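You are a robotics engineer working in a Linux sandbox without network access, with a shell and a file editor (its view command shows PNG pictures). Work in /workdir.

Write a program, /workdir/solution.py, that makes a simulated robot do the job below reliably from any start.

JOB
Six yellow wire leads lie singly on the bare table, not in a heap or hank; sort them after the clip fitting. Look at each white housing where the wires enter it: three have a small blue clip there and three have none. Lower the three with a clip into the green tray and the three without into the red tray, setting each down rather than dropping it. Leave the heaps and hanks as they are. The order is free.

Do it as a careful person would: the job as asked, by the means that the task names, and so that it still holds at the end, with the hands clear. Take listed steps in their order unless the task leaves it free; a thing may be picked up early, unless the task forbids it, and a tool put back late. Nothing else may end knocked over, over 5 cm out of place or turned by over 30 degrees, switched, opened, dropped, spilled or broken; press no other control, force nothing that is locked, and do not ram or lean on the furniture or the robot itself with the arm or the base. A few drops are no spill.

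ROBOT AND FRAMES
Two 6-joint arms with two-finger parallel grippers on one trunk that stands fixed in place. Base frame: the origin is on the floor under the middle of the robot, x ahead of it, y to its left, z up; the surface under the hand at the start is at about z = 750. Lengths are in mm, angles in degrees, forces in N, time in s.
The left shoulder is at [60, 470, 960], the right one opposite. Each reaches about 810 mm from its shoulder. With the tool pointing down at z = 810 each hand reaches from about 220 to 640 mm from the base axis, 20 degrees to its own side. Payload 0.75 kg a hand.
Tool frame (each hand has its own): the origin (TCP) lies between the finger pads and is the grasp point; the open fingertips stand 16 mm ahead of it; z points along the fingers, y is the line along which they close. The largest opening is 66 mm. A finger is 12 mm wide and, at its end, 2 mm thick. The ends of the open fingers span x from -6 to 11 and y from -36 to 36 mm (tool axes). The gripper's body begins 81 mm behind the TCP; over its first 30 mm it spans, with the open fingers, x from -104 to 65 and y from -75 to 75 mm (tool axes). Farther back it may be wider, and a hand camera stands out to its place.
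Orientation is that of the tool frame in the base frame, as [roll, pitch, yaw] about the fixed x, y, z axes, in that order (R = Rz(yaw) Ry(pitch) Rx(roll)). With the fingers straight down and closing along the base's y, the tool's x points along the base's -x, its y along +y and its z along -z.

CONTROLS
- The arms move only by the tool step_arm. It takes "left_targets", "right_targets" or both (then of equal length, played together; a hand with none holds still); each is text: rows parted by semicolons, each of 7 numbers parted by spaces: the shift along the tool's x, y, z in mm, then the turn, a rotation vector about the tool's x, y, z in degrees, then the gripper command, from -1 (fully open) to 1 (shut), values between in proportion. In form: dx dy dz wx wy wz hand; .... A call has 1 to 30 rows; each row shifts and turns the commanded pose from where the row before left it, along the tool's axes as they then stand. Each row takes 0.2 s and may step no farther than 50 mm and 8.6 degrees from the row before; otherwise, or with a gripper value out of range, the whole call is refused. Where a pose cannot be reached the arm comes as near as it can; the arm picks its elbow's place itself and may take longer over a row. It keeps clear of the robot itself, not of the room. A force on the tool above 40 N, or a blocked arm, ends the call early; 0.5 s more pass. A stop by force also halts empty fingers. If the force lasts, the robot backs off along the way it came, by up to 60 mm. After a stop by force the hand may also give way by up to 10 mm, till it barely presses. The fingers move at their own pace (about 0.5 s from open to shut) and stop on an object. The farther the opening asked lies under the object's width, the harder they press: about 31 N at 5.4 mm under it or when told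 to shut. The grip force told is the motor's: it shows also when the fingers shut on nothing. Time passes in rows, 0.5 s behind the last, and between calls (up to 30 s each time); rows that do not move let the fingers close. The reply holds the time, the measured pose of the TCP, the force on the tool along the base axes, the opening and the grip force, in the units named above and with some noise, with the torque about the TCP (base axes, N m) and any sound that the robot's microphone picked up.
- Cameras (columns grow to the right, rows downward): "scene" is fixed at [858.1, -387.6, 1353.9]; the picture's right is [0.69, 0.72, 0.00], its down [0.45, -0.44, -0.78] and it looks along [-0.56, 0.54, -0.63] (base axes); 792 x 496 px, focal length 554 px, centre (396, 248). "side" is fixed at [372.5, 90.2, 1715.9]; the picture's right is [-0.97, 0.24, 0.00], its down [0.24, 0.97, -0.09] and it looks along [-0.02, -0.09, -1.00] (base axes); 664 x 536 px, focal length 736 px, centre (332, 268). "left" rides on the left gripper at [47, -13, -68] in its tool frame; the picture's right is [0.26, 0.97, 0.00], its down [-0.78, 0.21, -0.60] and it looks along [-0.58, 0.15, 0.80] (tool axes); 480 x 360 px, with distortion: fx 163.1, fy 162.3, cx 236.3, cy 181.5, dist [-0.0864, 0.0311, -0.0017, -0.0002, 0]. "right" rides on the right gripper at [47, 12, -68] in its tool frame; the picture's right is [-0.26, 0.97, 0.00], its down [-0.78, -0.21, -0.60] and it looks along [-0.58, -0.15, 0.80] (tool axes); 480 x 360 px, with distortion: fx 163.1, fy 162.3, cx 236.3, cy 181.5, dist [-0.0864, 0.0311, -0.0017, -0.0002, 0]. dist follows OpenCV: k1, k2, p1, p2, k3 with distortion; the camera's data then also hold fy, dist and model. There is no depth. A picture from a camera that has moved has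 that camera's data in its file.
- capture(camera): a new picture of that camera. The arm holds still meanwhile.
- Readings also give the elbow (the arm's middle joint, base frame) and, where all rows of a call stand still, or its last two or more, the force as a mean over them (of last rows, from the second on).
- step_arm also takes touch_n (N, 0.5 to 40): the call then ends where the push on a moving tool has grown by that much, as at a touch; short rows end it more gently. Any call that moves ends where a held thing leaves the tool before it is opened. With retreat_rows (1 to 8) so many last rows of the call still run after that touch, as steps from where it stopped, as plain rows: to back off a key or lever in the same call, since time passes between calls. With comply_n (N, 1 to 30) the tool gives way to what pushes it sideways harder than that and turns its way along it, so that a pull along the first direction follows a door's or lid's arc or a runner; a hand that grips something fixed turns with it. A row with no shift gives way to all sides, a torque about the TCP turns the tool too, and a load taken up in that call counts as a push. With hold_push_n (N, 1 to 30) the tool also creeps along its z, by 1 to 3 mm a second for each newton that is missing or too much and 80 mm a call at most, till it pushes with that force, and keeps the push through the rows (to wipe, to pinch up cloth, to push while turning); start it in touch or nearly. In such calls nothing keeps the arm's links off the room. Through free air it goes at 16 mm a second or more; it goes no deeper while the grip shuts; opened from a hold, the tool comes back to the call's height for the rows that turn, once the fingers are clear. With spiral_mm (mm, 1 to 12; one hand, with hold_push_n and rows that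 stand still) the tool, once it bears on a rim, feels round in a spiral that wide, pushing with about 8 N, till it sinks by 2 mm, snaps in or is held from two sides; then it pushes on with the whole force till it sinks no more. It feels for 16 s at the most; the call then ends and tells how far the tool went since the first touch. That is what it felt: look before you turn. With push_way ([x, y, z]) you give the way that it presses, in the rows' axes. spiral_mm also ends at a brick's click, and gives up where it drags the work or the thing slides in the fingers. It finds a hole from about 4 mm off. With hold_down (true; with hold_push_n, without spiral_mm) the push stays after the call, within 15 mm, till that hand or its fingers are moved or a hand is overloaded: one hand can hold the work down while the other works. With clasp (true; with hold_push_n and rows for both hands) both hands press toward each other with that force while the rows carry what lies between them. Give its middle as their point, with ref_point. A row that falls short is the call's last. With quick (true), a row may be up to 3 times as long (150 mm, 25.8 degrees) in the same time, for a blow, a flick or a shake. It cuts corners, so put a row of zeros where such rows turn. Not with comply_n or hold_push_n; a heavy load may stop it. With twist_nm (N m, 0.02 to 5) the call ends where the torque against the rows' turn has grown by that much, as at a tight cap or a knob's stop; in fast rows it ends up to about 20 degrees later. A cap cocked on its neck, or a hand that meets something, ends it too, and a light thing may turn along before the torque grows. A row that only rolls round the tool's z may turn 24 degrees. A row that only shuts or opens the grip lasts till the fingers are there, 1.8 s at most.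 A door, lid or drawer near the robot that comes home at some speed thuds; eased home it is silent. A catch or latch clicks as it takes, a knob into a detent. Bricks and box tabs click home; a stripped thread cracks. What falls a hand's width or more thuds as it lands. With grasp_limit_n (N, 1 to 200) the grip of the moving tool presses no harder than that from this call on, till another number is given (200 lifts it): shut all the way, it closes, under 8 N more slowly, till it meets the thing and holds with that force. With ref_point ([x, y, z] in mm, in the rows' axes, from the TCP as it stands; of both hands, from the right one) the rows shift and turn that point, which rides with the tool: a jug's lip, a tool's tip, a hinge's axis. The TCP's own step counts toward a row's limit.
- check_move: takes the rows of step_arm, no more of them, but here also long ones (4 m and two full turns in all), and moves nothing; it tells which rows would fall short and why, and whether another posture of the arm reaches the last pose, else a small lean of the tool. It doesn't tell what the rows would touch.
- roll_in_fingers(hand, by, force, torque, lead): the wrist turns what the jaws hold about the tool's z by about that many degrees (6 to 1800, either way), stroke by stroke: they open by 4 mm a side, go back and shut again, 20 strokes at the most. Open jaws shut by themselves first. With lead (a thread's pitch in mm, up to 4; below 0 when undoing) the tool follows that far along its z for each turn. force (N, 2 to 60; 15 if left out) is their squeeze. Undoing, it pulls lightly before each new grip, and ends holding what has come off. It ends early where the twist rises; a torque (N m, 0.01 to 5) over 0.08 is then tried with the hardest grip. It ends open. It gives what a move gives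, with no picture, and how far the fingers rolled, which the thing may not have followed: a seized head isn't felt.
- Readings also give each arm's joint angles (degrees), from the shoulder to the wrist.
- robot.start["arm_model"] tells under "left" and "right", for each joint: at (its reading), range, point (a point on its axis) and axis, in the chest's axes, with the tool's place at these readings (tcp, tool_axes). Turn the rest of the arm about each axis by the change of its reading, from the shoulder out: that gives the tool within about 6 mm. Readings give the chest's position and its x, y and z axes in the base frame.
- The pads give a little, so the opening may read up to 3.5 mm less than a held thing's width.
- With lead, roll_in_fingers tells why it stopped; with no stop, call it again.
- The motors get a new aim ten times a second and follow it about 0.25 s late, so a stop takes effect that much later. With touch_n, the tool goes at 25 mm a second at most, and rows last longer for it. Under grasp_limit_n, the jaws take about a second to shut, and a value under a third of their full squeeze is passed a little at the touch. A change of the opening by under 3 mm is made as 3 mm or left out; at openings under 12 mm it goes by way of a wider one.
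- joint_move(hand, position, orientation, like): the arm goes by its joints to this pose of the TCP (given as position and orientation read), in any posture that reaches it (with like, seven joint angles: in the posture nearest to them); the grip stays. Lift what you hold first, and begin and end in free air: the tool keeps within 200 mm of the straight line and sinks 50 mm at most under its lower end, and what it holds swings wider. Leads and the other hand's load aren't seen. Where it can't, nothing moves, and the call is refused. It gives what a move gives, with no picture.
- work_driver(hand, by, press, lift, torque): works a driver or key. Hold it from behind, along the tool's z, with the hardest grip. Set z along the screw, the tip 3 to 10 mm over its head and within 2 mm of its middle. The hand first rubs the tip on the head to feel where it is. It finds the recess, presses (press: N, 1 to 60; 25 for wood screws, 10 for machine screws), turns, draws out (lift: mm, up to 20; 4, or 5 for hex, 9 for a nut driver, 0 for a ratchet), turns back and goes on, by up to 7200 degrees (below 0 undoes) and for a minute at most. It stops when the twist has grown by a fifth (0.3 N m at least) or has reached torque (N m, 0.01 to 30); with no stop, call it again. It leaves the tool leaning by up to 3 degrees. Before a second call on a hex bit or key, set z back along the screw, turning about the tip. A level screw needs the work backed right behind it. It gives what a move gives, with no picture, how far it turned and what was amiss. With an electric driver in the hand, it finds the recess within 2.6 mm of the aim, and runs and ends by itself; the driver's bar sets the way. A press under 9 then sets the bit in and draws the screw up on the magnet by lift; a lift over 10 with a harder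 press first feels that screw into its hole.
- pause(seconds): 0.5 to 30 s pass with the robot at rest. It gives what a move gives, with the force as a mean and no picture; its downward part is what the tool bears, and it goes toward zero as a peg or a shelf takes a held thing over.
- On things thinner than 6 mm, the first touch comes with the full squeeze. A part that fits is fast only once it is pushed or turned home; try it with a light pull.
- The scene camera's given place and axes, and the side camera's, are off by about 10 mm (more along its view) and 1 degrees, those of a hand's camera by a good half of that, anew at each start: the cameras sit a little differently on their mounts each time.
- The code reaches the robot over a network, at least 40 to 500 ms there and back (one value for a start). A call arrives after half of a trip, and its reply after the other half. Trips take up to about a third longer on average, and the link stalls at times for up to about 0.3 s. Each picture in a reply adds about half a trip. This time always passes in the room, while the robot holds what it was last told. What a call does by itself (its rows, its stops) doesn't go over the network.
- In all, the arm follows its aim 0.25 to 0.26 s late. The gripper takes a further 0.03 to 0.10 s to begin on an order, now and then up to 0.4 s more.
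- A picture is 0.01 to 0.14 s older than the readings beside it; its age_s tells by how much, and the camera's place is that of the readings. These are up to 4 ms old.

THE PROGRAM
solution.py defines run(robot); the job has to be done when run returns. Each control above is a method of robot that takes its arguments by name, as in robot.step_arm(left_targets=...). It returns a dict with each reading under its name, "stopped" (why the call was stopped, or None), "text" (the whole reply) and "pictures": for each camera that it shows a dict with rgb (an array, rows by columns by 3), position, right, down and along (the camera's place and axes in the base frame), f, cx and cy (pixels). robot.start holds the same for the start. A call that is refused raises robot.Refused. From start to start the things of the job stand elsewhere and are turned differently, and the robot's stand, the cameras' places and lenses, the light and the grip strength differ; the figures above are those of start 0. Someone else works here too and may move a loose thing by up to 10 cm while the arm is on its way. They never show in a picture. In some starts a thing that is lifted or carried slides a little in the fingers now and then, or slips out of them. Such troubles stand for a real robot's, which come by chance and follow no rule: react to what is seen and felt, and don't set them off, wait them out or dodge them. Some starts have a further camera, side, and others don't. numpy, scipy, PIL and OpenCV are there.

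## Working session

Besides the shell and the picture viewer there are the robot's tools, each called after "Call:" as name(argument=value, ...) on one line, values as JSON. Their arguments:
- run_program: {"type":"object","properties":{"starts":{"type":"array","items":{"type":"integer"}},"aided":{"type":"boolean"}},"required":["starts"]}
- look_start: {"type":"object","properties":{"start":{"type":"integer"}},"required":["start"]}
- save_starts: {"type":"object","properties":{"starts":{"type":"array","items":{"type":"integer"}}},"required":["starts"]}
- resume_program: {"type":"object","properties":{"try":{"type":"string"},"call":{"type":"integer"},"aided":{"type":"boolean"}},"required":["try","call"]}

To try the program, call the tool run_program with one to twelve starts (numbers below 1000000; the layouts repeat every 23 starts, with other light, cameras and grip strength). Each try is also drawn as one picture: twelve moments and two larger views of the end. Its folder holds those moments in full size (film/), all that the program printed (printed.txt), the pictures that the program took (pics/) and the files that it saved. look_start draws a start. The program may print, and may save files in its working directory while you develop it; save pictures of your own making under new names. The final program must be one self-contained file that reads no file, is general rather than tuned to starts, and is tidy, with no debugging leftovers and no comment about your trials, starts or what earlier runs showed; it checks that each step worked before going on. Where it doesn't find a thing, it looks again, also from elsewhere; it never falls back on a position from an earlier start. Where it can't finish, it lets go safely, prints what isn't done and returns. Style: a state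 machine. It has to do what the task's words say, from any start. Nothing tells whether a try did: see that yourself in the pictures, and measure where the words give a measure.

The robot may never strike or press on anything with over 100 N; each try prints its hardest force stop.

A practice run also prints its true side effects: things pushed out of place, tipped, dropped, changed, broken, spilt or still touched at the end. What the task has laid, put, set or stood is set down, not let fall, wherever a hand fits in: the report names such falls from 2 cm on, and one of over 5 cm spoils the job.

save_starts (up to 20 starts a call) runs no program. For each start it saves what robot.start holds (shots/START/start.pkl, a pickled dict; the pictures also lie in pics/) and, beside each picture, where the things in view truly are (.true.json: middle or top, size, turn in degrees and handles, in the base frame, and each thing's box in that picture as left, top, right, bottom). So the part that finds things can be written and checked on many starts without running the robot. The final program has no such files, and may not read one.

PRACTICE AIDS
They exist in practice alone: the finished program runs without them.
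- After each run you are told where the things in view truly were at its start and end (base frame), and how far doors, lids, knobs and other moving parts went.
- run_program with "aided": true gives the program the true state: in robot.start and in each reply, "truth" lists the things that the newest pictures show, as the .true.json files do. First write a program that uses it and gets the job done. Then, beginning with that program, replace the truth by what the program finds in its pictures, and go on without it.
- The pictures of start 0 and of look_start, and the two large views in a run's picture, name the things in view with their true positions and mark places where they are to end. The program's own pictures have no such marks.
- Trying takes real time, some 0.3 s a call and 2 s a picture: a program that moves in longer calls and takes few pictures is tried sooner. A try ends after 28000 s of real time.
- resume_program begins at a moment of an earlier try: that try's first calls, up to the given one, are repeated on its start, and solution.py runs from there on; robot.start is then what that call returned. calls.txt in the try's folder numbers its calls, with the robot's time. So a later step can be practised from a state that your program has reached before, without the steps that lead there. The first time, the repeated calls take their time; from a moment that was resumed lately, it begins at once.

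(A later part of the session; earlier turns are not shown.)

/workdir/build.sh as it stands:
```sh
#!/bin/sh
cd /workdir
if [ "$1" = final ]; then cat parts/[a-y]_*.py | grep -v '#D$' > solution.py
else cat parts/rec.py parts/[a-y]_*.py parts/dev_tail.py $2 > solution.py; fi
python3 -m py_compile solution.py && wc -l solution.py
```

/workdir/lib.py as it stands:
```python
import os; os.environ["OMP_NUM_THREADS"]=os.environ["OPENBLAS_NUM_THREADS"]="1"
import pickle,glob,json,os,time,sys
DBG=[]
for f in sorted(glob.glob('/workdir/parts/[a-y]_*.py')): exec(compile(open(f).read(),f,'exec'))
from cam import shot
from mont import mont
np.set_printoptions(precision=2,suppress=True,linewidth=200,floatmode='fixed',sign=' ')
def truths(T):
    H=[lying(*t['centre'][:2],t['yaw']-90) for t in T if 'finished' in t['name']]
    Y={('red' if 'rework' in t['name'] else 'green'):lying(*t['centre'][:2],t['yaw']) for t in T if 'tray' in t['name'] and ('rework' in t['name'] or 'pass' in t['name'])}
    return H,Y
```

Call:
run_program(starts=[100,101,102,103,104,105,106,107,108,109,110,111])

```text
start 100: the program ran to its end; ended at 363 s after 234 calls; force stops 0; side effects: none; picture: runs/022_start100/film.png
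truly, at the start (base frame, mm): finished wire lead middle [450.0, 132.0, 754.0], turned 0.0 degrees; pass tray middle [524.0, 136.0, 763.0], turned -81.0 degrees; finished wire lead middle [450.0, -88.0, 754.0], turned 0.0 degrees; rework tray middle [553.0, -77.0, 763.0], turned -90.0 degrees; finished wire lead middle [390.0, 132.0, 754.0], turned 0.0 degrees; finished wire lead middle [390.0, -88.0, 754.0], turned 0.0 degrees; finished wire lead middle [330.0, 132.0, 754.0], turned 0.0 degrees; finished wire lead middle [330.0, -88.0, 754.0], turned 0.0 degrees; flexible wire lead middle [625.0, 309.0, 783.0], turned 122.0 degrees; checker power switch middle [638.0, 3.0, 791.0], turned to -12.0 degrees (shut -12.0, open 12.0); flexible wire lead middle [651.0, 310.0, 775.0], turned 135.0 degrees; banded lead hank middle [661.0, 342.0, 769.0], turned -90.0 degrees; checker test key middle [638.0, -35.0, 794.0], slid to -0.0 (shut 0.0, open 3.0); parts scale tare button middle [539.0, -314.0, 769.0], slid to -0.0 (shut 0.0, open 2.0); clip checker middle [665.0, -35.0, 778.0], turned -90.0 degrees; parts scale middle [625.0, -259.0, 759.0], turned -90.0 degrees
truly, at the end (base frame, mm): finished wire lead middle [506.0, 194.0, 762.0], turned 31.0 degrees; pass tray middle [523.0, 136.0, 763.0], turned -81.0 degrees; finished wire lead middle [556.0, -138.0, 759.0], turned 179.0 degrees; rework tray middle [552.0, -75.0, 763.0], turned -92.0 degrees; finished wire lead middle [495.0, 193.0, 758.0], turned 10.0 degrees; finished wire lead middle [577.0, -139.0, 758.0], turned 178.0 degrees; finished wire lead middle [528.0, 199.0, 758.0], turned 8.0 degrees; finished wire lead middle [533.0, -137.0, 758.0], turned -179.0 degrees; parts scale tare button middle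 [539.0, -314.0, 769.0], slid to -0.0 (shut 0.0, open 2.0); flexible wire lead middle [625.0, 309.0, 783.0], turned 122.0 degrees; banded lead hank middle [661.0, 342.0, 769.0], turned -90.0 degrees; parts scale middle [625.0, -259.0, 759.0], turned -90.0 degrees; flexible wire lead middle [651.0, 310.0, 775.0], turned 135.0 degrees
truly, parts that move: checker power switch turns from -12 (shut) to 12 (open) degrees: -12 at the start, -12 to -12 on the way, -12 at the end; checker test key slides from 0 (shut) to 3 (open) mm: -0 at the start, -0 to -0 on the way, -0 at the end; parts scale tare button slides from 0 (shut) to 2 (open) mm: -0 at the start, -0 to -0 on the way, -0 at the end
Done: three leads with a clip lie in the green tray, three without in the red one.

start 101: the program ran to its end; ended at 407 s after 240 calls; force stops 0; side effects: none; picture: runs/022_start101/film.png
truly, at the start (base frame, mm): finished wire lead middle [400.0, 132.0, 754.0], turned 0.0 degrees; pass tray middle [549.0, 163.0, 763.0], turned -35.0 degrees; finished wire lead middle [400.0, -88.0, 754.0], turned 0.0 degrees; rework tray middle [484.0, -48.0, 763.0], turned -86.0 degrees; finished wire lead middle [340.0, 132.0, 754.0], turned 0.0 degrees; finished wire lead middle [340.0, -88.0, 754.0], turned 0.0 degrees; finished wire lead middle [280.0, 132.0, 754.0], turned 0.0 degrees; finished wire lead middle [280.0, -88.0, 754.0], turned 0.0 degrees; retainer clip middle [340.0, 122.0, 755.0], turned 0.0 degrees; retainer clip middle [400.0, 122.0, 755.0], turned 0.0 degrees; parts scale middle [575.0, -259.0, 759.0], turned -90.0 degrees; checker test key middle [588.0, -35.0, 794.0], slid to -0.0 (shut 0.0, open 3.0); checker power switch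 middle [588.0, 3.0, 791.0], turned to -12.0 degrees (shut -12.0, open 12.0); flexible wire lead middle [575.0, 310.0, 783.0], turned 122.0 degrees; clip checker middle [615.0, -35.0, 778.0], turned -90.0 degrees; flexible wire lead middle [601.0, 310.0, 775.0], turned 135.0 degrees
truly, at the end (base frame, mm): finished wire lead middle [489.0, 180.0, 758.0], turned 74.0 degrees; pass tray middle [549.0, 162.0, 763.0], turned -34.0 degrees; finished wire lead middle [489.0, -111.0, 758.0], turned -178.0 degrees; rework tray middle [487.0, -46.0, 763.0], turned -83.0 degrees; finished wire lead middle [517.0, 216.0, 758.0], turned 36.0 degrees; finished wire lead middle [511.0, -107.0, 758.0], turned -176.0 degrees; finished wire lead middle [500.0, 199.0, 759.0], turned 47.0 degrees; finished wire lead middle [462.0, -114.0, 758.0], turned -177.0 degrees; parts scale tare button middle [489.0, -314.0, 769.0], slid to -0.0 (shut 0.0, open 2.0); flexible wire lead middle [575.0, 310.0, 783.0], turned 122.0 degrees; banded lead hank middle [611.0, 342.0, 769.0], turned -90.0 degrees; parts scale middle [575.0, -259.0, 759.0], turned -90.0 degrees; flexible wire lead middle [601.0, 310.0, 775.0], turned 135.0 degrees; retainer clip middle [574.0, 482.0, 752.0], turned 170.0 degrees; retainer clip middle [588.0, 474.0, 760.0], turned 62.0 degrees; retainer clip middle [593.0, 478.0, 764.0], turned -26.0 degrees
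truly, parts that move: checker test key slides from 0 (shut) to 3 (open) mm: -0 at the start, -0 to -0 on the way, -0 at the end; checker power switch turns from -12 (shut) to 12 (open) degrees: -12 at the start, -12 to -12 on the way, -12 at the end; parts scale tare button slides from 0 (shut) to 2 (open) mm: -0 at the start, -0 to -0 on the way, -0 at the end
Trying again: the green tray isn't quite where it was
Done: three leads with a clip lie in the green tray, three without in the red one.

start 102: the program ran to its end; ended at 402 s after 234 calls; force stops 0; side effects: none; picture: runs/022_start102/film.png
truly, at the start (base frame, mm): finished wire lead middle [400.0, 82.0, 754.0], turned 0.0 degrees; pass tray middle [517.0, 106.0, 763.0], turned -63.0 degrees; finished wire lead middle [400.0, -138.0, 754.0], turned 0.0 degrees; rework tray middle [503.0, -127.0, 763.0], turned -90.0 degrees; finished wire lead middle [340.0, 82.0, 754.0], turned 0.0 degrees; finished wire lead middle [340.0, -138.0, 754.0], turned 0.0 degrees; finished wire lead middle [280.0, 82.0, 754.0], turned 0.0 degrees; finished wire lead middle [280.0, -138.0, 754.0], turned 0.0 degrees; parts scale tare button middle [489.0, -364.0, 769.0], slid to -0.0 (shut 0.0, open 2.0); retainer clip middle [280.0, 72.0, 755.0], turned 0.0 degrees; checker test key middle [588.0, -85.0, 794.0], slid to -0.0 (shut 0.0, open 3.0); parts scale middle [575.0, -309.0, 759.0], turned -90.0 degrees; checker power switch middle [588.0, -47.0, 791.0], turned to -12.0 degrees (shut -12.0, open 12.0); clip checker middle [615.0, -85.0, 778.0], turned -90.0 degrees; flexible wire lead middle [575.0, 260.0, 783.0], turned 122.0 degrees
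truly, at the end (base frame, mm): finished wire lead middle [489.0, 158.0, 758.0], turned 39.0 degrees; pass tray middle [517.0, 104.0, 763.0], turned -62.0 degrees; finished wire lead middle [492.0, -67.0, 758.0], turned 2.0 degrees; rework tray middle [505.0, -128.0, 763.0], turned -89.0 degrees; finished wire lead middle [471.0, 150.0, 758.0], turned 27.0 degrees; finished wire lead middle [521.0, -188.0, 758.0], turned 178.0 degrees; finished wire lead middle [512.0, 169.0, 758.0], turned 13.0 degrees; finished wire lead middle [488.0, -188.0, 758.0], turned -175.0 degrees; parts scale tare button middle [489.0, -364.0, 769.0], slid to -0.0 (shut 0.0, open 2.0); parts scale middle [575.0, -309.0, 759.0], turned -90.0 degrees; flexible wire lead middle [575.0, 260.0, 783.0], turned 122.0 degrees; banded lead hank middle [611.0, 292.0, 769.0], turned -90.0 degrees; retainer clip middle [575.0, 454.0, 762.0], turned 101.0 degrees; retainer clip middle [574.0, 432.0, 752.0], turned 170.0 degrees; retainer clip middle [583.0, 437.0, 762.0], turned -78.0 degrees; retainer clip middle [575.0, 450.0, 756.0], turned 127.0 degrees
truly, parts that move: parts scale tare button slides from 0 (shut) to 2 (open) mm: -0 at the start, -0 to -0 on the way, -0 at the end; checker test key slides from 0 (shut) to 3 (open) mm: -0 at the start, -0 to -0 on the way, -0 at the end; checker power switch turns from -12 (shut) to 12 (open) degrees: -12 at the start, -12 to -12 on the way, -12 at the end
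Done: three leads with a clip lie in the green tray, three without in the red one.

start 103: the program ran to its end; ended at 512 s after 239 calls; force stops 0; side effects: none; picture: runs/022_start103/film.png
truly, at the start (base frame, mm): finished wire lead middle [350.0, 82.0, 754.0], turned 0.0 degrees; pass tray middle [503.0, 130.0, 763.0], turned 2.0 degrees; finished wire lead middle [350.0, -138.0, 754.0], turned 0.0 degrees; rework tray middle [453.0, -127.0, 763.0], turned -90.0 degrees; finished wire lead middle [290.0, 82.0, 754.0], turned 0.0 degrees; finished wire lead middle [290.0, -138.0, 754.0], turned 0.0 degrees; finished wire lead middle [230.0, 82.0, 754.0], turned 0.0 degrees; finished wire lead middle [230.0, -138.0, 754.0], turned 0.0 degrees; checker test key middle [538.0, -85.0, 794.0], slid to -0.0 (shut 0.0, open 3.0); parts scale tare button middle [439.0, -364.0, 769.0], slid to -0.0 (shut 0.0, open 2.0); checker power switch middle [538.0, -47.0, 791.0], turned to -12.0 degrees (shut -12.0, open 12.0); parts scale middle [525.0, -309.0, 759.0], turned -90.0 degrees; retainer clip middle [350.0, 72.0, 755.0], turned 0.0 degrees; clip checker middle [565.0, -85.0, 778.0], turned -90.0 degrees; flexible wire lead middle [525.0, 260.0, 783.0], turned 122.0 degrees; flexible wire lead middle [551.0, 260.0, 775.0], turned 135.0 degrees
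truly, at the end (base frame, mm): finished wire lead middle [444.0, 127.0, 759.0], turned 104.0 degrees; pass tray middle [504.0, 130.0, 763.0], turned 2.0 degrees; finished wire lead middle [455.0, -186.0, 758.0], turned -179.0 degrees; rework tray middle [452.0, -124.0, 763.0], turned -88.0 degrees; finished wire lead middle [447.0, 94.0, 758.0], turned 97.0 degrees; finished wire lead middle [477.0, -61.0, 761.0], turned -10.0 degrees; finished wire lead middle [443.0, 149.0, 758.0], turned 86.0 degrees; finished wire lead middle [435.0, -64.0, 758.0], turned 14.0 degrees; parts scale tare button middle [439.0, -364.0, 769.0], slid to -0.0 (shut 0.0, open 2.0); flexible wire lead middle [525.0, 260.0, 783.0], turned 122.0 degrees; banded lead hank middle [561.0, 292.0, 769.0], turned -90.0 degrees; parts scale middle [525.0, -309.0, 759.0], turned -90.0 degrees; flexible wire lead middle [551.0, 260.0, 775.0], turned 135.0 degrees; retainer clip middle [576.0, 427.0, 771.0], turned 53.0 degrees; retainer clip middle [578.0, 443.0, 776.0], turned 36.0 degrees; retainer clip middle [591.0, 431.0, 771.0], turned -21.0 degrees
truly, parts that move: checker test key slides from 0 (shut) to 3 (open) mm: -0 at the start, -0 to -0 on the way, -0 at the end; parts scale tare button slides from 0 (shut) to 2 (open) mm: -0 at the start, -0 to -0 on the way, -0 at the end; checker power switch turns from -12 (shut) to 12 (open) degrees: -12 at the start, -12 to -12 on the way, -12 at the end
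Done: three leads with a clip lie in the green tray, three without in the red one.

start 104: the program ran to its end; ended at 388 s after 249 calls; force stops 0; side effects: none; picture: runs/022_start104/film.png
truly, at the start (base frame, mm): finished wire lead middle [400.0, 132.0, 754.0], turned 0.0 degrees; pass tray middle [506.0, 143.0, 763.0], turned 56.0 degrees; finished wire lead middle [400.0, -88.0, 754.0], turned 0.0 degrees; rework tray middle [503.0, -77.0, 763.0], turned -90.0 degrees; finished wire lead middle [340.0, 132.0, 754.0], turned 0.0 degrees; finished wire lead middle [340.0, -88.0, 754.0], turned 0.0 degrees; finished wire lead middle [280.0, 132.0, 754.0], turned 0.0 degrees; finished wire lead middle [280.0, -88.0, 754.0], turned 0.0 degrees; checker test key middle [588.0, -35.0, 794.0], slid to -0.0 (shut 0.0, open 3.0); checker power switch middle [588.0, 3.0, 791.0], turned to -12.0 degrees (shut -12.0, open 12.0); parts scale tare button middle [489.0, -314.0, 769.0], slid to -0.0 (shut 0.0, open 2.0); clip checker middle [615.0, -35.0, 778.0], turned -90.0 degrees
truly, at the end (base frame, mm): finished wire lead middle [457.0, 102.0, 760.0], turned 152.0 degrees; pass tray middle [506.0, 141.0, 763.0], turned 55.0 degrees; finished wire lead middle [506.0, -138.0, 759.0], turned -179.0 degrees; rework tray middle [503.0, -77.0, 763.0], turned -90.0 degrees; finished wire lead middle [524.0, 204.0, 758.0], turned -35.0 degrees; finished wire lead middle [530.0, -140.0, 758.0], turned -178.0 degrees; finished wire lead middle [556.0, 182.0, 758.0], turned -38.0 degrees; finished wire lead middle [485.0, -139.0, 758.0], turned -177.0 degrees; parts scale tare button middle [489.0, -314.0, 769.0], slid to -0.0 (shut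 0.0, open 2.0); flexible wire lead middle [575.0, 310.0, 783.0], turned 122.0 degrees; banded lead hank middle [611.0, 342.0, 769.0], turned -90.0 degrees; flexible wire lead middle [601.0, 310.0, 775.0], turned 135.0 degrees; parts scale middle [575.0, -259.0, 759.0], turned -90.0 degrees; retainer clip middle [574.0, 482.0, 752.0], turned 170.0 degrees; retainer clip middle [588.0, 474.0, 760.0], turned 62.0 degrees; retainer clip middle [593.0, 478.0, 764.0], turned -26.0 degrees
truly, parts that move: checker test key slides from 0 (shut) to 3 (open) mm: -0 at the start, -0 to -0 on the way, -0 at the end; checker power switch turns from -12 (shut) to 12 (open) degrees: -12 at the start, -12 to -12 on the way, -12 at the end; parts scale tare button slides from 0 (shut) to 2 (open) mm: -0 at the start, -0 to -0 on the way, -0 at the end
Done: three leads with a clip lie in the green tray, three without in the red one.

start 105: the program ran to its end; ended at 436 s after 243 calls; force stops 0; side effects: none; picture: runs/022_start105/film.png
truly, at the start (base frame, mm): finished wire lead middle [400.0, 82.0, 754.0], turned 0.0 degrees; pass tray middle [524.0, 59.0, 763.0], turned -8.0 degrees; finished wire lead middle [400.0, -138.0, 754.0], turned 0.0 degrees; rework tray middle [489.0, -104.0, 763.0], turned 84.0 degrees; finished wire lead middle [340.0, 82.0, 754.0], turned 0.0 degrees; finished wire lead middle [340.0, -138.0, 754.0], turned 0.0 degrees; finished wire lead middle [280.0, 82.0, 754.0], turned 0.0 degrees; finished wire lead middle [280.0, -138.0, 754.0], turned 0.0 degrees; checker test key middle [588.0, -85.0, 794.0], slid to -0.0 (shut 0.0, open 3.0); checker power switch middle [588.0, -47.0, 791.0], turned to -12.0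 degrees (shut -12.0, open 12.0); parts scale tare button middle [489.0, -364.0, 769.0], slid to -0.0 (shut 0.0, open 2.0); clip checker middle [615.0, -85.0, 778.0], turned -90.0 degrees; parts scale middle [575.0, -309.0, 759.0], turned -90.0 degrees
truly, at the end (base frame, mm): finished wire lead middle [462.0, 73.0, 758.0], turned 93.0 degrees; pass tray middle [522.0, 65.0, 763.0], turned -10.0 degrees; finished wire lead middle [494.0, -42.0, 760.0], turned -5.0 degrees; rework tray middle [488.0, -105.0, 763.0], turned 85.0 degrees; finished wire lead middle [461.0, 42.0, 759.0], turned 85.0 degrees; finished wire lead middle [500.0, -170.0, 758.0], turned 172.0 degrees; finished wire lead middle [464.0, 91.0, 758.0], turned 76.0 degrees; finished wire lead middle [465.0, -164.0, 760.0], turned 178.0 degrees; parts scale tare button middle [489.0, -364.0, 769.0], slid to -0.0 (shut 0.0, open 2.0); parts scale middle [575.0, -309.0, 759.0], turned -90.0 degrees; banded lead hank middle [611.0, 292.0, 769.0], turned -90.0 degrees; checker test key middle [588.0, -85.0, 794.0], slid to -0.0 (shut 0.0, open 3.0)
truly, parts that move: checker test key slides from 0 (shut) to 3 (open) mm: -0 at the start, -0 to -0 on the way, -0 at the end; checker power switch turns from -12 (shut) to 12 (open) degrees: -12 at the start, -12 to -12 on the way, -12 at the end; parts scale tare button slides from 0 (shut) to 2 (open) mm: -0 at the start, -0 to -0 on the way, -0 at the end
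Done: three leads with a clip lie in the green tray, three without in the red one.

start 106: the program ran to its end; ended at 455 s after 232 calls; force stops 0; side effects: none; picture: runs/022_start106/film.png
truly, at the start (base frame, mm): finished wire lead middle [400.0, 132.0, 754.0], turned 0.0 degrees; pass tray middle [549.0, 163.0, 763.0], turned -146.0 degrees; finished wire lead middle [400.0, -88.0, 754.0], turned 0.0 degrees; rework tray middle [503.0, -77.0, 763.0], turned -90.0 degrees; finished wire lead middle [340.0, 132.0, 754.0], turned 0.0 degrees; finished wire lead middle [340.0, -88.0, 754.0], turned 0.0 degrees; finished wire lead middle [280.0, 132.0, 754.0], turned 0.0 degrees; finished wire lead middle [280.0, -88.0, 754.0], turned 0.0 degrees; retainer clip middle [340.0, 122.0, 755.0], turned 0.0 degrees; checker test key middle [588.0, -35.0, 794.0], slid to -0.0 (shut 0.0, open 3.0); parts scale tare button middle [489.0, -314.0, 769.0], slid to -0.0 (shut 0.0, open 2.0); checker power switch middle [588.0, 3.0, 791.0], turned to -12.0 degrees (shut -12.0, open 12.0); parts scale middle [575.0, -259.0, 759.0], turned -90.0 degrees; clip checker middle [615.0, -35.0, 778.0], turned -90.0 degrees
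truly, at the end (base frame, mm): finished wire lead middle [596.0, 203.0, 760.0], turned -40.0 degrees; pass tray middle [551.0, 159.0, 763.0], turned -145.0 degrees; finished wire lead middle [504.0, -137.0, 758.0], turned 179.0 degrees; rework tray middle [508.0, -75.0, 763.0], turned -89.0 degrees; finished wire lead middle [509.0, 107.0, 758.0], turned 123.0 degrees; finished wire lead middle [525.0, -136.0, 758.0], turned 179.0 degrees; finished wire lead middle [490.0, 134.0, 758.0], turned 122.0 degrees; finished wire lead middle [477.0, -135.0, 758.0], turned 177.0 degrees; parts scale tare button middle [489.0, -314.0, 769.0], slid to -0.0 (shut 0.0, open 2.0); flexible wire lead middle [575.0, 310.0, 783.0], turned 122.0 degrees; banded lead hank middle [611.0, 342.0, 769.0], turned -90.0 degrees; parts scale middle [575.0, -259.0, 759.0], turned -90.0 degrees; flexible wire lead middle [601.0, 310.0, 775.0], turned 135.0 degrees; retainer clip middle [630.0, 414.0, 754.0], turned 90.0 degrees; retainer clip middle [640.0, 410.0, 752.0], turned -80.0 degrees
truly, parts that move: checker test key slides from 0 (shut) to 3 (open) mm: -0 at the start, -0 to -0 on the way, -0 at the end; parts scale tare button slides from 0 (shut) to 2 (open) mm: -0 at the start, -0 to -0 on the way, -0 at the end; checker power switch turns from -12 (shut) to 12 (open) degrees: -12 at the start, -12 to -12 on the way, -12 at the end
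Done: three leads with a clip lie in the green tray, three without in the red one.

start 107: the program ran to its end; ended at 412 s after 234 calls; force stops 0; side effects: none; picture: runs/022_start107/film.png
truly, at the start (base frame, mm): finished wire lead middle [400.0, 182.0, 754.0], turned 0.0 degrees; pass tray middle [534.0, 185.0, 763.0], turned 120.0 degrees; finished wire lead middle [400.0, -38.0, 754.0], turned 0.0 degrees; rework tray middle [503.0, -27.0, 763.0], turned -90.0 degrees; finished wire lead middle [340.0, 182.0, 754.0], turned 0.0 degrees; finished wire lead middle [340.0, -38.0, 754.0], turned 0.0 degrees; finished wire lead middle [280.0, 182.0, 754.0], turned 0.0 degrees; finished wire lead middle [280.0, -38.0, 754.0], turned 0.0 degrees; flexible wire lead middle [575.0, 360.0, 783.0], turned 122.0 degrees; flexible wire lead middle [601.0, 360.0, 775.0], turned 135.0 degrees; banded lead hank middle [611.0, 392.0, 769.0], turned -90.0 degrees; checker power switch middle [588.0, 53.0, 791.0], turned to -12.0 degrees (shut -12.0, open 12.0); parts scale tare button middle [489.0, -264.0, 769.0], slid to -0.0 (shut 0.0, open 2.0); checker test key middle [588.0, 15.0, 794.0], slid to -0.0 (shut 0.0, open 3.0)
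truly, at the end (base frame, mm): finished wire lead middle [507.0, 240.0, 758.0], turned 42.0 degrees; pass tray middle [535.0, 185.0, 763.0], turned 120.0 degrees; finished wire lead middle [501.0, -88.0, 758.0], turned 176.0 degrees; rework tray middle [503.0, -26.0, 763.0], turned -92.0 degrees; finished wire lead middle [522.0, 250.0, 758.0], turned 21.0 degrees; finished wire lead middle [521.0, -91.0, 758.0], turned 174.0 degrees; finished wire lead middle [489.0, 230.0, 758.0], turned 34.0 degrees; finished wire lead middle [480.0, -88.0, 758.0], turned -179.0 degrees; parts scale tare button middle [489.0, -264.0, 769.0], slid to -0.0 (shut 0.0, open 2.0); flexible wire lead middle [575.0, 360.0, 783.0], turned 122.0 degrees; banded lead hank middle [611.0, 392.0, 769.0], turned -90.0 degrees; flexible wire lead middle [601.0, 360.0, 775.0], turned 135.0 degrees; parts scale middle [575.0, -209.0, 759.0], turned -90.0 degrees; retainer clip middle [589.0, 569.0, 771.0], turned 23.0 degrees; retainer clip middle [604.0, 546.0, 763.0], turned -17.0 degrees
truly, parts that move: checker power switch turns from -12 (shut) to 12 (open) degrees: -12 at the start, -12 to -12 on the way, -12 at the end; parts scale tare button slides from 0 (shut) to 2 (open) mm: -0 at the start, -0 to -0 on the way, -0 at the end; checker test key slides from 0 (shut) to 3 (open) mm: -0 at the start, -0 to -0 on the way, -0 at the end
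Done: three leads with a clip lie in the green tray, three without in the red one.

start 108: the program ran to its end; ended at 752 s after 381 calls; force stops 0; side effects: none; picture: runs/022_start108/film.png
truly, at the start (base frame, mm): finished wire lead middle [350.0, 82.0, 754.0], turned 0.0 degrees; pass tray middle [512.0, 91.0, 763.0], turned 180.0 degrees; finished wire lead middle [350.0, -138.0, 754.0], turned 0.0 degrees; rework tray middle [453.0, -127.0, 763.0], turned -90.0 degrees; finished wire lead middle [290.0, 82.0, 754.0], turned 0.0 degrees; finished wire lead middle [290.0, -138.0, 754.0], turned 0.0 degrees; finished wire lead middle [230.0, 82.0, 754.0], turned 0.0 degrees; finished wire lead middle [230.0, -138.0, 754.0], turned 0.0 degrees; flexible wire lead middle [525.0, 260.0, 783.0], turned 122.0 degrees; checker test key middle [538.0, -85.0, 794.0], slid to -0.0 (shut 0.0, open 3.0); flexible wire lead middle [551.0, 260.0, 775.0], turned 135.0 degrees; banded lead hank middle [561.0, 292.0, 769.0], turned -90.0 degrees; checker power switch middle [538.0, -47.0, 791.0], turned to -12.0 degrees (shut -12.0, open 12.0); parts scale tare button middle [439.0, -364.0, 769.0], slid to -0.0 (shut 0.0, open 2.0); clip checker middle [565.0, -85.0, 778.0], turned -90.0 degrees; parts scale middle [525.0, -309.0, 759.0], turned -90.0 degrees
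truly, at the end (base frame, mm): finished wire lead middle [450.0, 98.0, 766.0], turned 97.0 degrees; pass tray middle [511.0, 87.0, 763.0], turned -179.0 degrees; finished wire lead middle [463.0, -59.0, 758.0], turned 0.0 degrees; rework tray middle [453.0, -127.0, 763.0], turned -90.0 degrees; finished wire lead middle [447.0, 70.0, 758.0], turned 85.0 degrees; finished wire lead middle [435.0, -65.0, 759.0], turned 0.0 degrees; finished wire lead middle [448.0, 102.0, 758.0], turned 86.0 degrees; finished wire lead middle [442.0, -188.0, 758.0], turned -173.0 degrees; parts scale tare button middle [439.0, -364.0, 769.0], slid to -0.0 (shut 0.0, open 2.0); flexible wire lead middle [525.0, 259.0, 783.0], turned 121.0 degrees; banded lead hank middle [561.0, 292.0, 769.0], turned -91.0 degrees; parts scale middle [525.0, -309.0, 759.0], turned -90.0 degrees; flexible wire lead middle [550.0, 259.0, 775.0], turned 135.0 degrees; retainer clip middle [524.0, 432.0, 752.0], turned 170.0 degrees; retainer clip middle [538.0, 424.0, 760.0], turned 62.0 degrees; retainer clip middle [543.0, 428.0, 764.0], turned -26.0 degrees
truly, parts that move: checker test key slides from 0 (shut) to 3 (open) mm: -0 at the start, -0 to -0 on the way, -0 at the end; checker power switch turns from -12 (shut) to 12 (open) degrees: -12 at the start, -12 to -12 on the way, -12 at the end; parts scale tare button slides from 0 (shut) to 2 (open) mm: -0 at the start, -0 to -0 on the way, -0 at the end
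Trying again: the lead doesn't lie well in its tray
Trying again: the housing wasn't found between the fingers
Trying again: the housing wasn't found between the fingers
Trying again: the housing wasn't found between the fingers
Trying again: a close look didn't show the housing
Not done, since no further single lead is to be seen. Leads still missing: 0 in the red tray and 1 in the green tray

start 109: the program ran to its end; ended at 514 s after 243 calls; force stops 0; side effects: none; picture: runs/022_start109/film.png
truly, at the start (base frame, mm): finished wire lead middle [400.0, 132.0, 754.0], turned 0.0 degrees; pass tray middle [517.0, 129.0, 763.0], turned 1.0 degrees; finished wire lead middle [400.0, -88.0, 754.0], turned 0.0 degrees; rework tray middle [503.0, -77.0, 763.0], turned -90.0 degrees; finished wire lead middle [340.0, 132.0, 754.0], turned 0.0 degrees; finished wire lead middle [340.0, -88.0, 754.0], turned 0.0 degrees; finished wire lead middle [280.0, 132.0, 754.0], turned 0.0 degrees; finished wire lead middle [280.0, -88.0, 754.0], turned 0.0 degrees; checker test key middle [588.0, -35.0, 794.0], slid to -0.0 (shut 0.0, open 3.0); checker power switch middle [588.0, 3.0, 791.0], turned to -12.0 degrees (shut -12.0, open 12.0); parts scale tare button middle [489.0, -314.0, 769.0], slid to -0.0 (shut 0.0, open 2.0); clip checker middle [615.0, -35.0, 778.0], turned -90.0 degrees; parts scale middle [575.0, -259.0, 759.0], turned -90.0 degrees; flexible wire lead middle [575.0, 310.0, 783.0], turned 122.0 degrees; flexible wire lead middle [601.0, 310.0, 775.0], turned 135.0 degrees; banded lead hank middle [611.0, 342.0, 769.0], turned -90.0 degrees
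truly, at the end (base frame, mm): finished wire lead middle [456.0, 127.0, 758.0], turned 105.0 degrees; pass tray middle [516.0, 128.0, 763.0], turned 2.0 degrees; finished wire lead middle [503.0, -137.0, 758.0], turned 178.0 degrees; rework tray middle [505.0, -75.0, 763.0], turned -90.0 degrees; finished wire lead middle [459.0, 153.0, 758.0], turned 74.0 degrees; finished wire lead middle [524.0, -135.0, 758.0], turned 179.0 degrees; finished wire lead middle [457.0, 103.0, 758.0], turned 99.0 degrees; finished wire lead middle [479.0, -136.0, 759.0], turned 179.0 degrees; parts scale tare button middle [489.0, -314.0, 769.0], slid to -0.0 (shut 0.0, open 2.0); flexible wire lead middle [575.0, 310.0, 783.0], turned 122.0 degrees; banded lead hank middle [611.0, 342.0, 769.0], turned -90.0 degrees; retainer clip middle [465.0, 129.0, 760.0], turned 105.0 degrees; flexible wire lead middle [601.0, 310.0, 775.0], turned 135.0 degrees; parts scale middle [575.0, -259.0, 759.0], turned -90.0 degrees; retainer clip middle [593.0, 478.0, 764.0], turned -26.0 degrees; retainer clip middle [602.0, 466.0, 752.0], turned -60.0 degrees
truly, parts that move: checker test key slides from 0 (shut) to 3 (open) mm: -0 at the start, -0 to -0 on the way, -0 at the end; checker power switch turns from -12 (shut) to 12 (open) degrees: -12 at the start, -12 to -12 on the way, -12 at the end; parts scale tare button slides from 0 (shut) to 2 (open) mm: -0 at the start, -0 to -0 on the way, -0 at the end
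Done: three leads with a clip lie in the green tray, three without in the red one.

start 110: the program ran to its end; ended at 396 s after 243 calls; force stops 0; side effects: none; picture: runs/022_start110/film.png
truly, at the start (base frame, mm): finished wire lead middle [350.0, 132.0, 754.0], turned 0.0 degrees; pass tray middle [464.0, 157.0, 763.0], turned -136.0 degrees; finished wire lead middle [350.0, -88.0, 754.0], turned 0.0 degrees; rework tray middle [453.0, -77.0, 763.0], turned -90.0 degrees; finished wire lead middle [290.0, 132.0, 754.0], turned 0.0 degrees; finished wire lead middle [290.0, -88.0, 754.0], turned 0.0 degrees; finished wire lead middle [230.0, 132.0, 754.0], turned 0.0 degrees; finished wire lead middle [230.0, -88.0, 754.0], turned 0.0 degrees; checker test key middle [538.0, -35.0, 794.0], slid to -0.0 (shut 0.0, open 3.0); checker power switch middle [538.0, 3.0, 791.0], turned to -12.0 degrees (shut -12.0, open 12.0); flexible wire lead middle [525.0, 310.0, 783.0], turned 122.0 degrees; clip checker middle [565.0, -35.0, 778.0], turned -90.0 degrees; flexible wire lead middle [551.0, 310.0, 775.0], turned 135.0 degrees; parts scale tare button middle [439.0, -314.0, 769.0], slid to -0.0 (shut 0.0, open 2.0); banded lead hank middle [561.0, 342.0, 769.0], turned -90.0 degrees; parts scale middle [525.0, -259.0, 759.0], turned -90.0 degrees
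truly, at the end (base frame, mm): finished wire lead middle [508.0, 200.0, 758.0], turned -32.0 degrees; pass tray middle [464.0, 158.0, 763.0], turned -136.0 degrees; finished wire lead middle [446.0, -14.0, 761.0], turned 1.0 degrees; rework tray middle [450.0, -76.0, 763.0], turned -90.0 degrees; finished wire lead middle [492.0, 218.0, 758.0], turned -48.0 degrees; finished wire lead middle [469.0, -137.0, 758.0], turned 176.0 degrees; finished wire lead middle [524.0, 185.0, 758.0], turned -52.0 degrees; finished wire lead middle [432.0, -137.0, 760.0], turned -178.0 degrees; parts scale tare button middle [439.0, -314.0, 769.0], slid to -0.0 (shut 0.0, open 2.0); flexible wire lead middle [525.0, 310.0, 783.0], turned 122.0 degrees; banded lead hank middle [561.0, 342.0, 769.0], turned -90.0 degrees; parts scale middle [525.0, -259.0, 759.0], turned -90.0 degrees; flexible wire lead middle [551.0, 310.0, 775.0], turned 135.0 degrees; retainer clip middle [539.0, 519.0, 771.0], turned 23.0 degrees; retainer clip middle [552.0, 466.0, 752.0], turned -60.0 degrees; retainer clip middle [561.0, 473.0, 761.0], turned -169.0 degrees
truly, parts that move: checker test key slides from 0 (shut) to 3 (open) mm: -0 at the start, -0 to -0 on the way, -0 at the end; checker power switch turns from -12 (shut) to 12 (open) degrees: -12 at the start, -12 to -12 on the way, -12 at the end; parts scale tare button slides from 0 (shut) to 2 (open) mm: -0 at the start, -0 to -0 on the way, -0 at the end
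Done: three leads with a clip lie in the green tray, three without in the red one.

start 111: the program ran to its end; ended at 440 s after 241 calls; force stops 0; side effects: none; picture: runs/022_start111/film.png
truly, at the start (base frame, mm): finished wire lead middle [450.0, 82.0, 754.0], turned 0.0 degrees; pass tray middle [606.0, 108.0, 763.0], turned -174.0 degrees; finished wire lead middle [450.0, -138.0, 754.0], turned 0.0 degrees; rework tray middle [553.0, -127.0, 763.0], turned -90.0 degrees; finished wire lead middle [390.0, 82.0, 754.0], turned 0.0 degrees; finished wire lead middle [390.0, -138.0, 754.0], turned 0.0 degrees; finished wire lead middle [330.0, 82.0, 754.0], turned 0.0 degrees; finished wire lead middle [330.0, -138.0, 754.0], turned 0.0 degrees; flexible wire lead middle [625.0, 259.0, 783.0], turned 122.0 degrees; banded lead hank middle [661.0, 292.0, 769.0], turned -90.0 degrees; checker power switch middle [638.0, -47.0, 791.0], turned to -12.0 degrees (shut -12.0, open 12.0); flexible wire lead middle [651.0, 260.0, 775.0], turned 135.0 degrees; checker test key middle [638.0, -85.0, 794.0], slid to -0.0 (shut 0.0, open 3.0); parts scale tare button middle [539.0, -364.0, 769.0], slid to -0.0 (shut 0.0, open 2.0)
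truly, at the end (base frame, mm): finished wire lead middle [543.0, 118.0, 758.0], turned 104.0 degrees; pass tray middle [604.0, 114.0, 763.0], turned -173.0 degrees; finished wire lead middle [550.0, -188.0, 758.0], turned 175.0 degrees; rework tray middle [548.0, -126.0, 763.0], turned -91.0 degrees; finished wire lead middle [545.0, 76.0, 759.0], turned 99.0 degrees; finished wire lead middle [574.0, -188.0, 758.0], turned 179.0 degrees; finished wire lead middle [543.0, 97.0, 758.0], turned 97.0 degrees; finished wire lead middle [531.0, -188.0, 758.0], turned -177.0 degrees; parts scale tare button middle [539.0, -364.0, 769.0], slid to -0.0 (shut 0.0, open 2.0); banded lead hank middle [661.0, 292.0, 769.0], turned -90.0 degrees; flexible wire lead middle [625.0, 259.0, 783.0], turned 122.0 degrees; parts scale middle [625.0, -309.0, 759.0], turned -90.0 degrees; flexible wire lead middle [651.0, 260.0, 775.0], turned 135.0 degrees
truly, parts that move: checker power switch turns from -12 (shut) to 12 (open) degrees: -12 at the start, -12 to -12 on the way, -12 at the end; checker test key slides from 0 (shut) to 3 (open) mm: -0 at the start, -0 to -0 on the way, -0 at the end; parts scale tare button slides from 0 (shut) to 2 (open) mm: -0 at the start, -0 to -0 on the way, -0 at the end
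Done: three leads with a clip lie in the green tray, three without in the red one.
```

```bash
cd /workdir && ls runs/022_start108 runs/022_start108/film | head -50; ls runs/022_start108/pics | wc -l; ls runs/022_start108/pics | grep png | tr '\n' ' '; cut -c1-150 runs/022_start108/calls.txt | sed -n 1,8p
```

```text
runs/022_start108:
calls.txt
film
film.png
pics
printed.txt
solution.py

runs/022_start108/film:
00_0s.png
01_35s.png
02_66s.png
03_104s.png
04_132s.png
05_186s.png
06_232s.png
07_334s.png
08_428s.png
09_562s.png
10_657s.png
11_752s.png
196
000_left.png 000_right.png 000_scene.png 000_side.png 004_scene.png 006_left.png 009_left.png 011_left.png 014_left.png 016_left.png 019_left.png 023_right.png 026_right.png 028_right.png 031_right.png 033_right.png 036_right.png 039_right.png 043_right.png 051_right.png 059_right.png 077_right.png 080_right.png 084_right.png 093_right.png 099_right.png 116_right.png 119_right.png 122_right.png 131_right.png 137_right.png 162_right.png 166_left.png 169_left.png 180_left.png 187_left.png 203_left.png 206_left.png 209_left.png 218_left.png 226_left.png 241_left.png 243_left.png 246_left.png 255_left.png 262_left.png 273_left.png 275_left.png 278_left.png 280_left.png 283_left.png 286_left.png 288_left.png 292_left.png 300_left.png 304_left.png 309_left.png 316_left.png 321_left.png 325_left.png 332_left.png 337_left.png 341_left.png 343_left.png 345_left.png 347_left.png 350_scene.png 351_side.png 354_left.png 357_right.png 359_right.png 361_right.png 364_right.png 367_right.png 370_left.png 372_left.png 374_left.png 376_left.png 378_left.png 382_right.png 385_left.png 388_right.png 390_scene.png 391_side.png 393_left.png 396_right.png 398_right.png 400_right.png 403_right.png 405_right.png 409_left.png 411_left.png 413_left.png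 415_left.png 417_left.png 420_right.png 424_left.png 427_right.png 1 2.6 s step_arm
2 5.3 s step_arm
3 5.4 s capture
4 9.0 s step_arm
5 9.1 s capture
6 11.8 s step_arm
7 11.9 s capture
8 15.4 s step_arm
```

View /workdir/runs/022_start108/film.png

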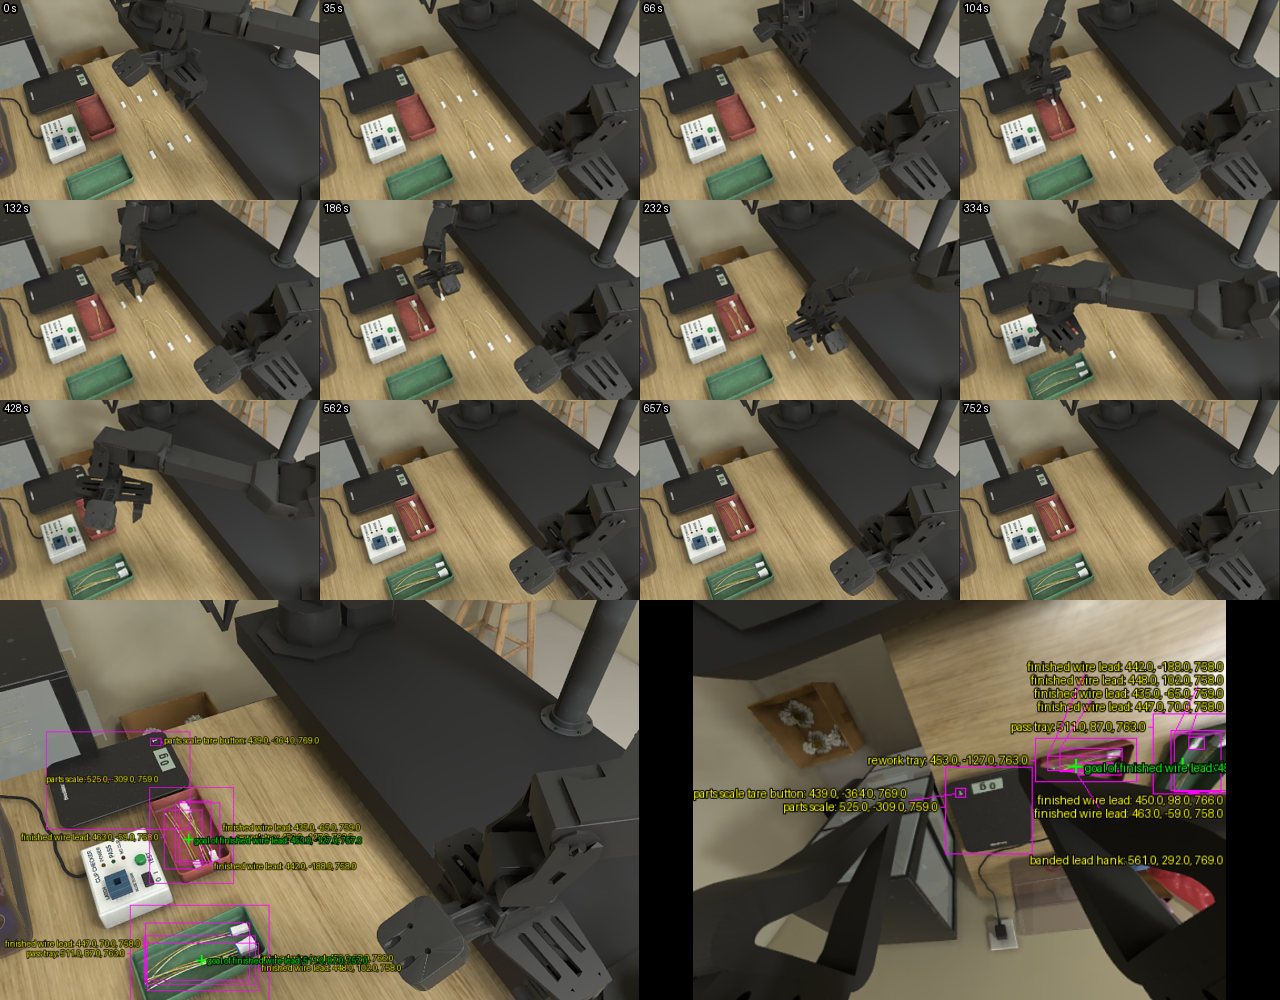

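```bash
cd /workdir && cat pics.py; python3 - <<'EOF'
import cv2,numpy as np
ns=[187,203,226,241,262,273,275,278,280,283,288,292]
ims=[]
for n in ns:
    im=cv2.imread(f'/workdir/runs/022_start108/pics/{n:03d}_left.png')
    cv2.putText(im,str(n),(5,20),0,0.7,(0,255,255),2); ims.append(im)
cv2.imwrite('/workdir/v/a.png',np.vstack([np.hstack(ims[i:i+4]) for i in (0,4,8)]))
EOF
```

```text
from lib import *
L,D=pickle.load(open(f'runs/{sys.argv[1]}/log.pkl','rb'))
P=[list(r['pictures'].values())[0]['rgb'][...,::-1].copy() for n,k,r in L if n=='capture']
idx=eval('np.r_[%s]'%sys.argv[2]); ims=[]
for i in idx:
    if i>=len(P): break
    im=P[i][:220,40:440].copy() if P[i].shape[1]==480 else cv2.resize(P[i],(400,220),interpolation=cv2.INTER_AREA)
    cv2.putText(im,str(i),(2,215),0,.6,(0,255,255),2); ims.append(im)
mont(ims,min(4,len(ims)),'v/m.png',float(sys.argv[3]) if len(sys.argv)>3 else 1)
```

View /workdir/v/a.png

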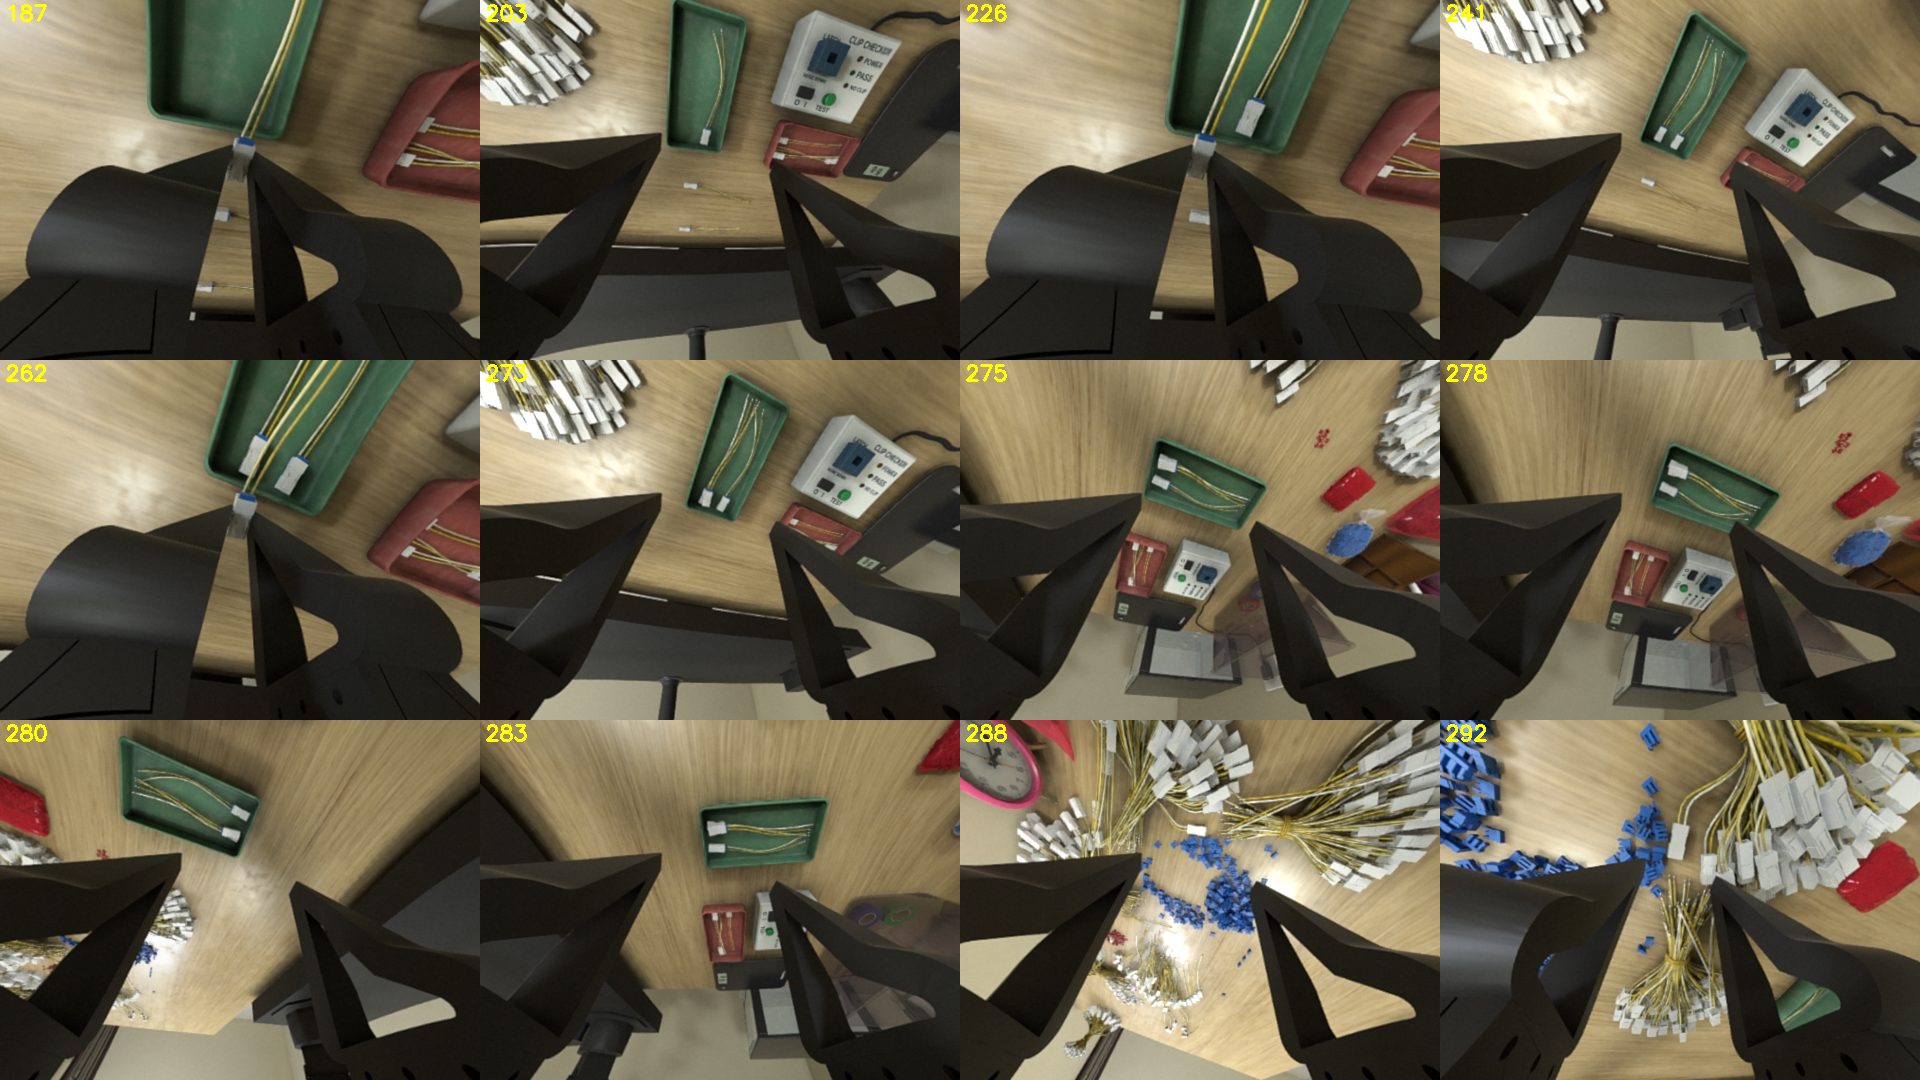

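```bash
cd /workdir && ./build.sh && cat rep.py lib.py parts/dev_tail.py && grep -n '#D$' parts/*.py | cut -c1-220
```

```text
1306 solution.py
from lib import *
np.set_printoptions(precision=1)
def fmt(x):
    if isinstance(x,np.ndarray) and x.shape==(4,4): return str(np.r_[plan_of(x),x[2,3]])
    if isinstance(x,(float,np.floating)): return '%.2f'%x
    if isinstance(x,(list,tuple)): return '('+' '.join(map(fmt,x))+')'
    return str(x)
if __name__=='__main__':
  only=[a[1:] for a in sys.argv[1:] if a[0]=='+']
  for d in [a for a in sys.argv[1:] if a[0]!='+']:
    L,D=pickle.load(open(f'runs/{d}/log.pkl','rb')); print('\n=====',d,end='')
    for e in D:
        if only and e[0] not in only: continue
        if e[0]=='state': print('\n' if e[1] in('choose','calibrate','plan','carry','recover') else '',e[1].upper()+'@%d'%sum(n=='capture' for n,_,_ in L[:e[2]]),end=' ')
        elif only or e[0] not in('move','single','tray','zero1','cal','in tray'): print(('\n' if only else '')+' '.join(' '.join(map(fmt,e[1:])).split()).replace('[ ','['),end='; ')
import os; os.environ["OMP_NUM_THREADS"]=os.environ["OPENBLAS_NUM_THREADS"]="1"
import pickle,glob,json,os,time,sys
DBG=[]
for f in sorted(glob.glob('/workdir/parts/[a-y]_*.py')): exec(compile(open(f).read(),f,'exec'))
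from cam import shot
from mont import mont
np.set_printoptions(precision=2,suppress=True,linewidth=200,floatmode='fixed',sign=' ')
def truths(T):
    H=[lying(*t['centre'][:2],t['yaw']-90) for t in T if 'finished' in t['name']]
    Y={('red' if 'rework' in t['name'] else 'green'):lying(*t['centre'][:2],t['yaw']) for t in T if 'tray' in t['name'] and ('rework' in t['name'] or 'pass' in t['name'])}
    return H,Y

_run=run
def run(robot):
    try: _run(Rec(robot))
    finally: pickle.dump((LOG,DBG),open('log.pkl','wb'))
parts/b_see.py:137:    DBG.append(('tray', colour, match, close.sum() * grain, close.mean(), firmness, np.median(np.abs(fit.fun))))  #D
parts/b_see.py:257:        DBG.append(('in tray', frame, trace_wires([view], tray @ frame)))  #D
parts/c_arm.py:139:        DBG.append(('move', self.side, goal, self.tool, run, self.command - self.joints, self.joints))  #D
parts/d_cal.py:42:    DBG.append(('zero1', zero))  #D
parts/d_cal.py:51:    DBG.append(('zero2', zero, np.percentile(misfit, [50, 90, 97]), [len(s) for s in outlines], [len(s) for s in housings], clearness))  #D
parts/d_cal.py:55:    DBG.append(('cal', arm.side, zero))  #D
parts/f_job.py:29:            DBG.append(('state', state.__name__, len(LOG)))  #D
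parts/f_job.py:188:                DBG.append(('lead', lead.frame, clearness, lead.bend))  #D
parts/f_job.py:205:            DBG.append(('close', frame, contrast, blue, trace_wires([view], frame, 55)[0], plan_of(inverse(lead.frame) @ frame)))  #D
parts/f_job.py:237:        DBG.append(('plan', cost, lead.pitch, lead.opening, lean_and_yaw(lead.grasp)[0], lead.berth, lead.berth is not None and lead.berth[2, :2], lead.bend))  #D
parts/f_job.py:246:        DBG.append(('touch', arm.tip - apply(lead.grasp, TIP)))  #D
parts/f_job.py:285:        DBG.append(('line up', plan_of(inverse(expected) @ self.place())))  #D
parts/f_job.py:297:        DBG.append(('touch', arm.tip - place[:3, 3]))  #D
parts/f_job.py:380:            DBG.append(('loose', seen))  #D
parts/f_job.py:397:        DBG.append(('gauge', lead.frame, lead.frame[2, 0] * WIRE, contrast, clearness, lead.bend))  #D
```

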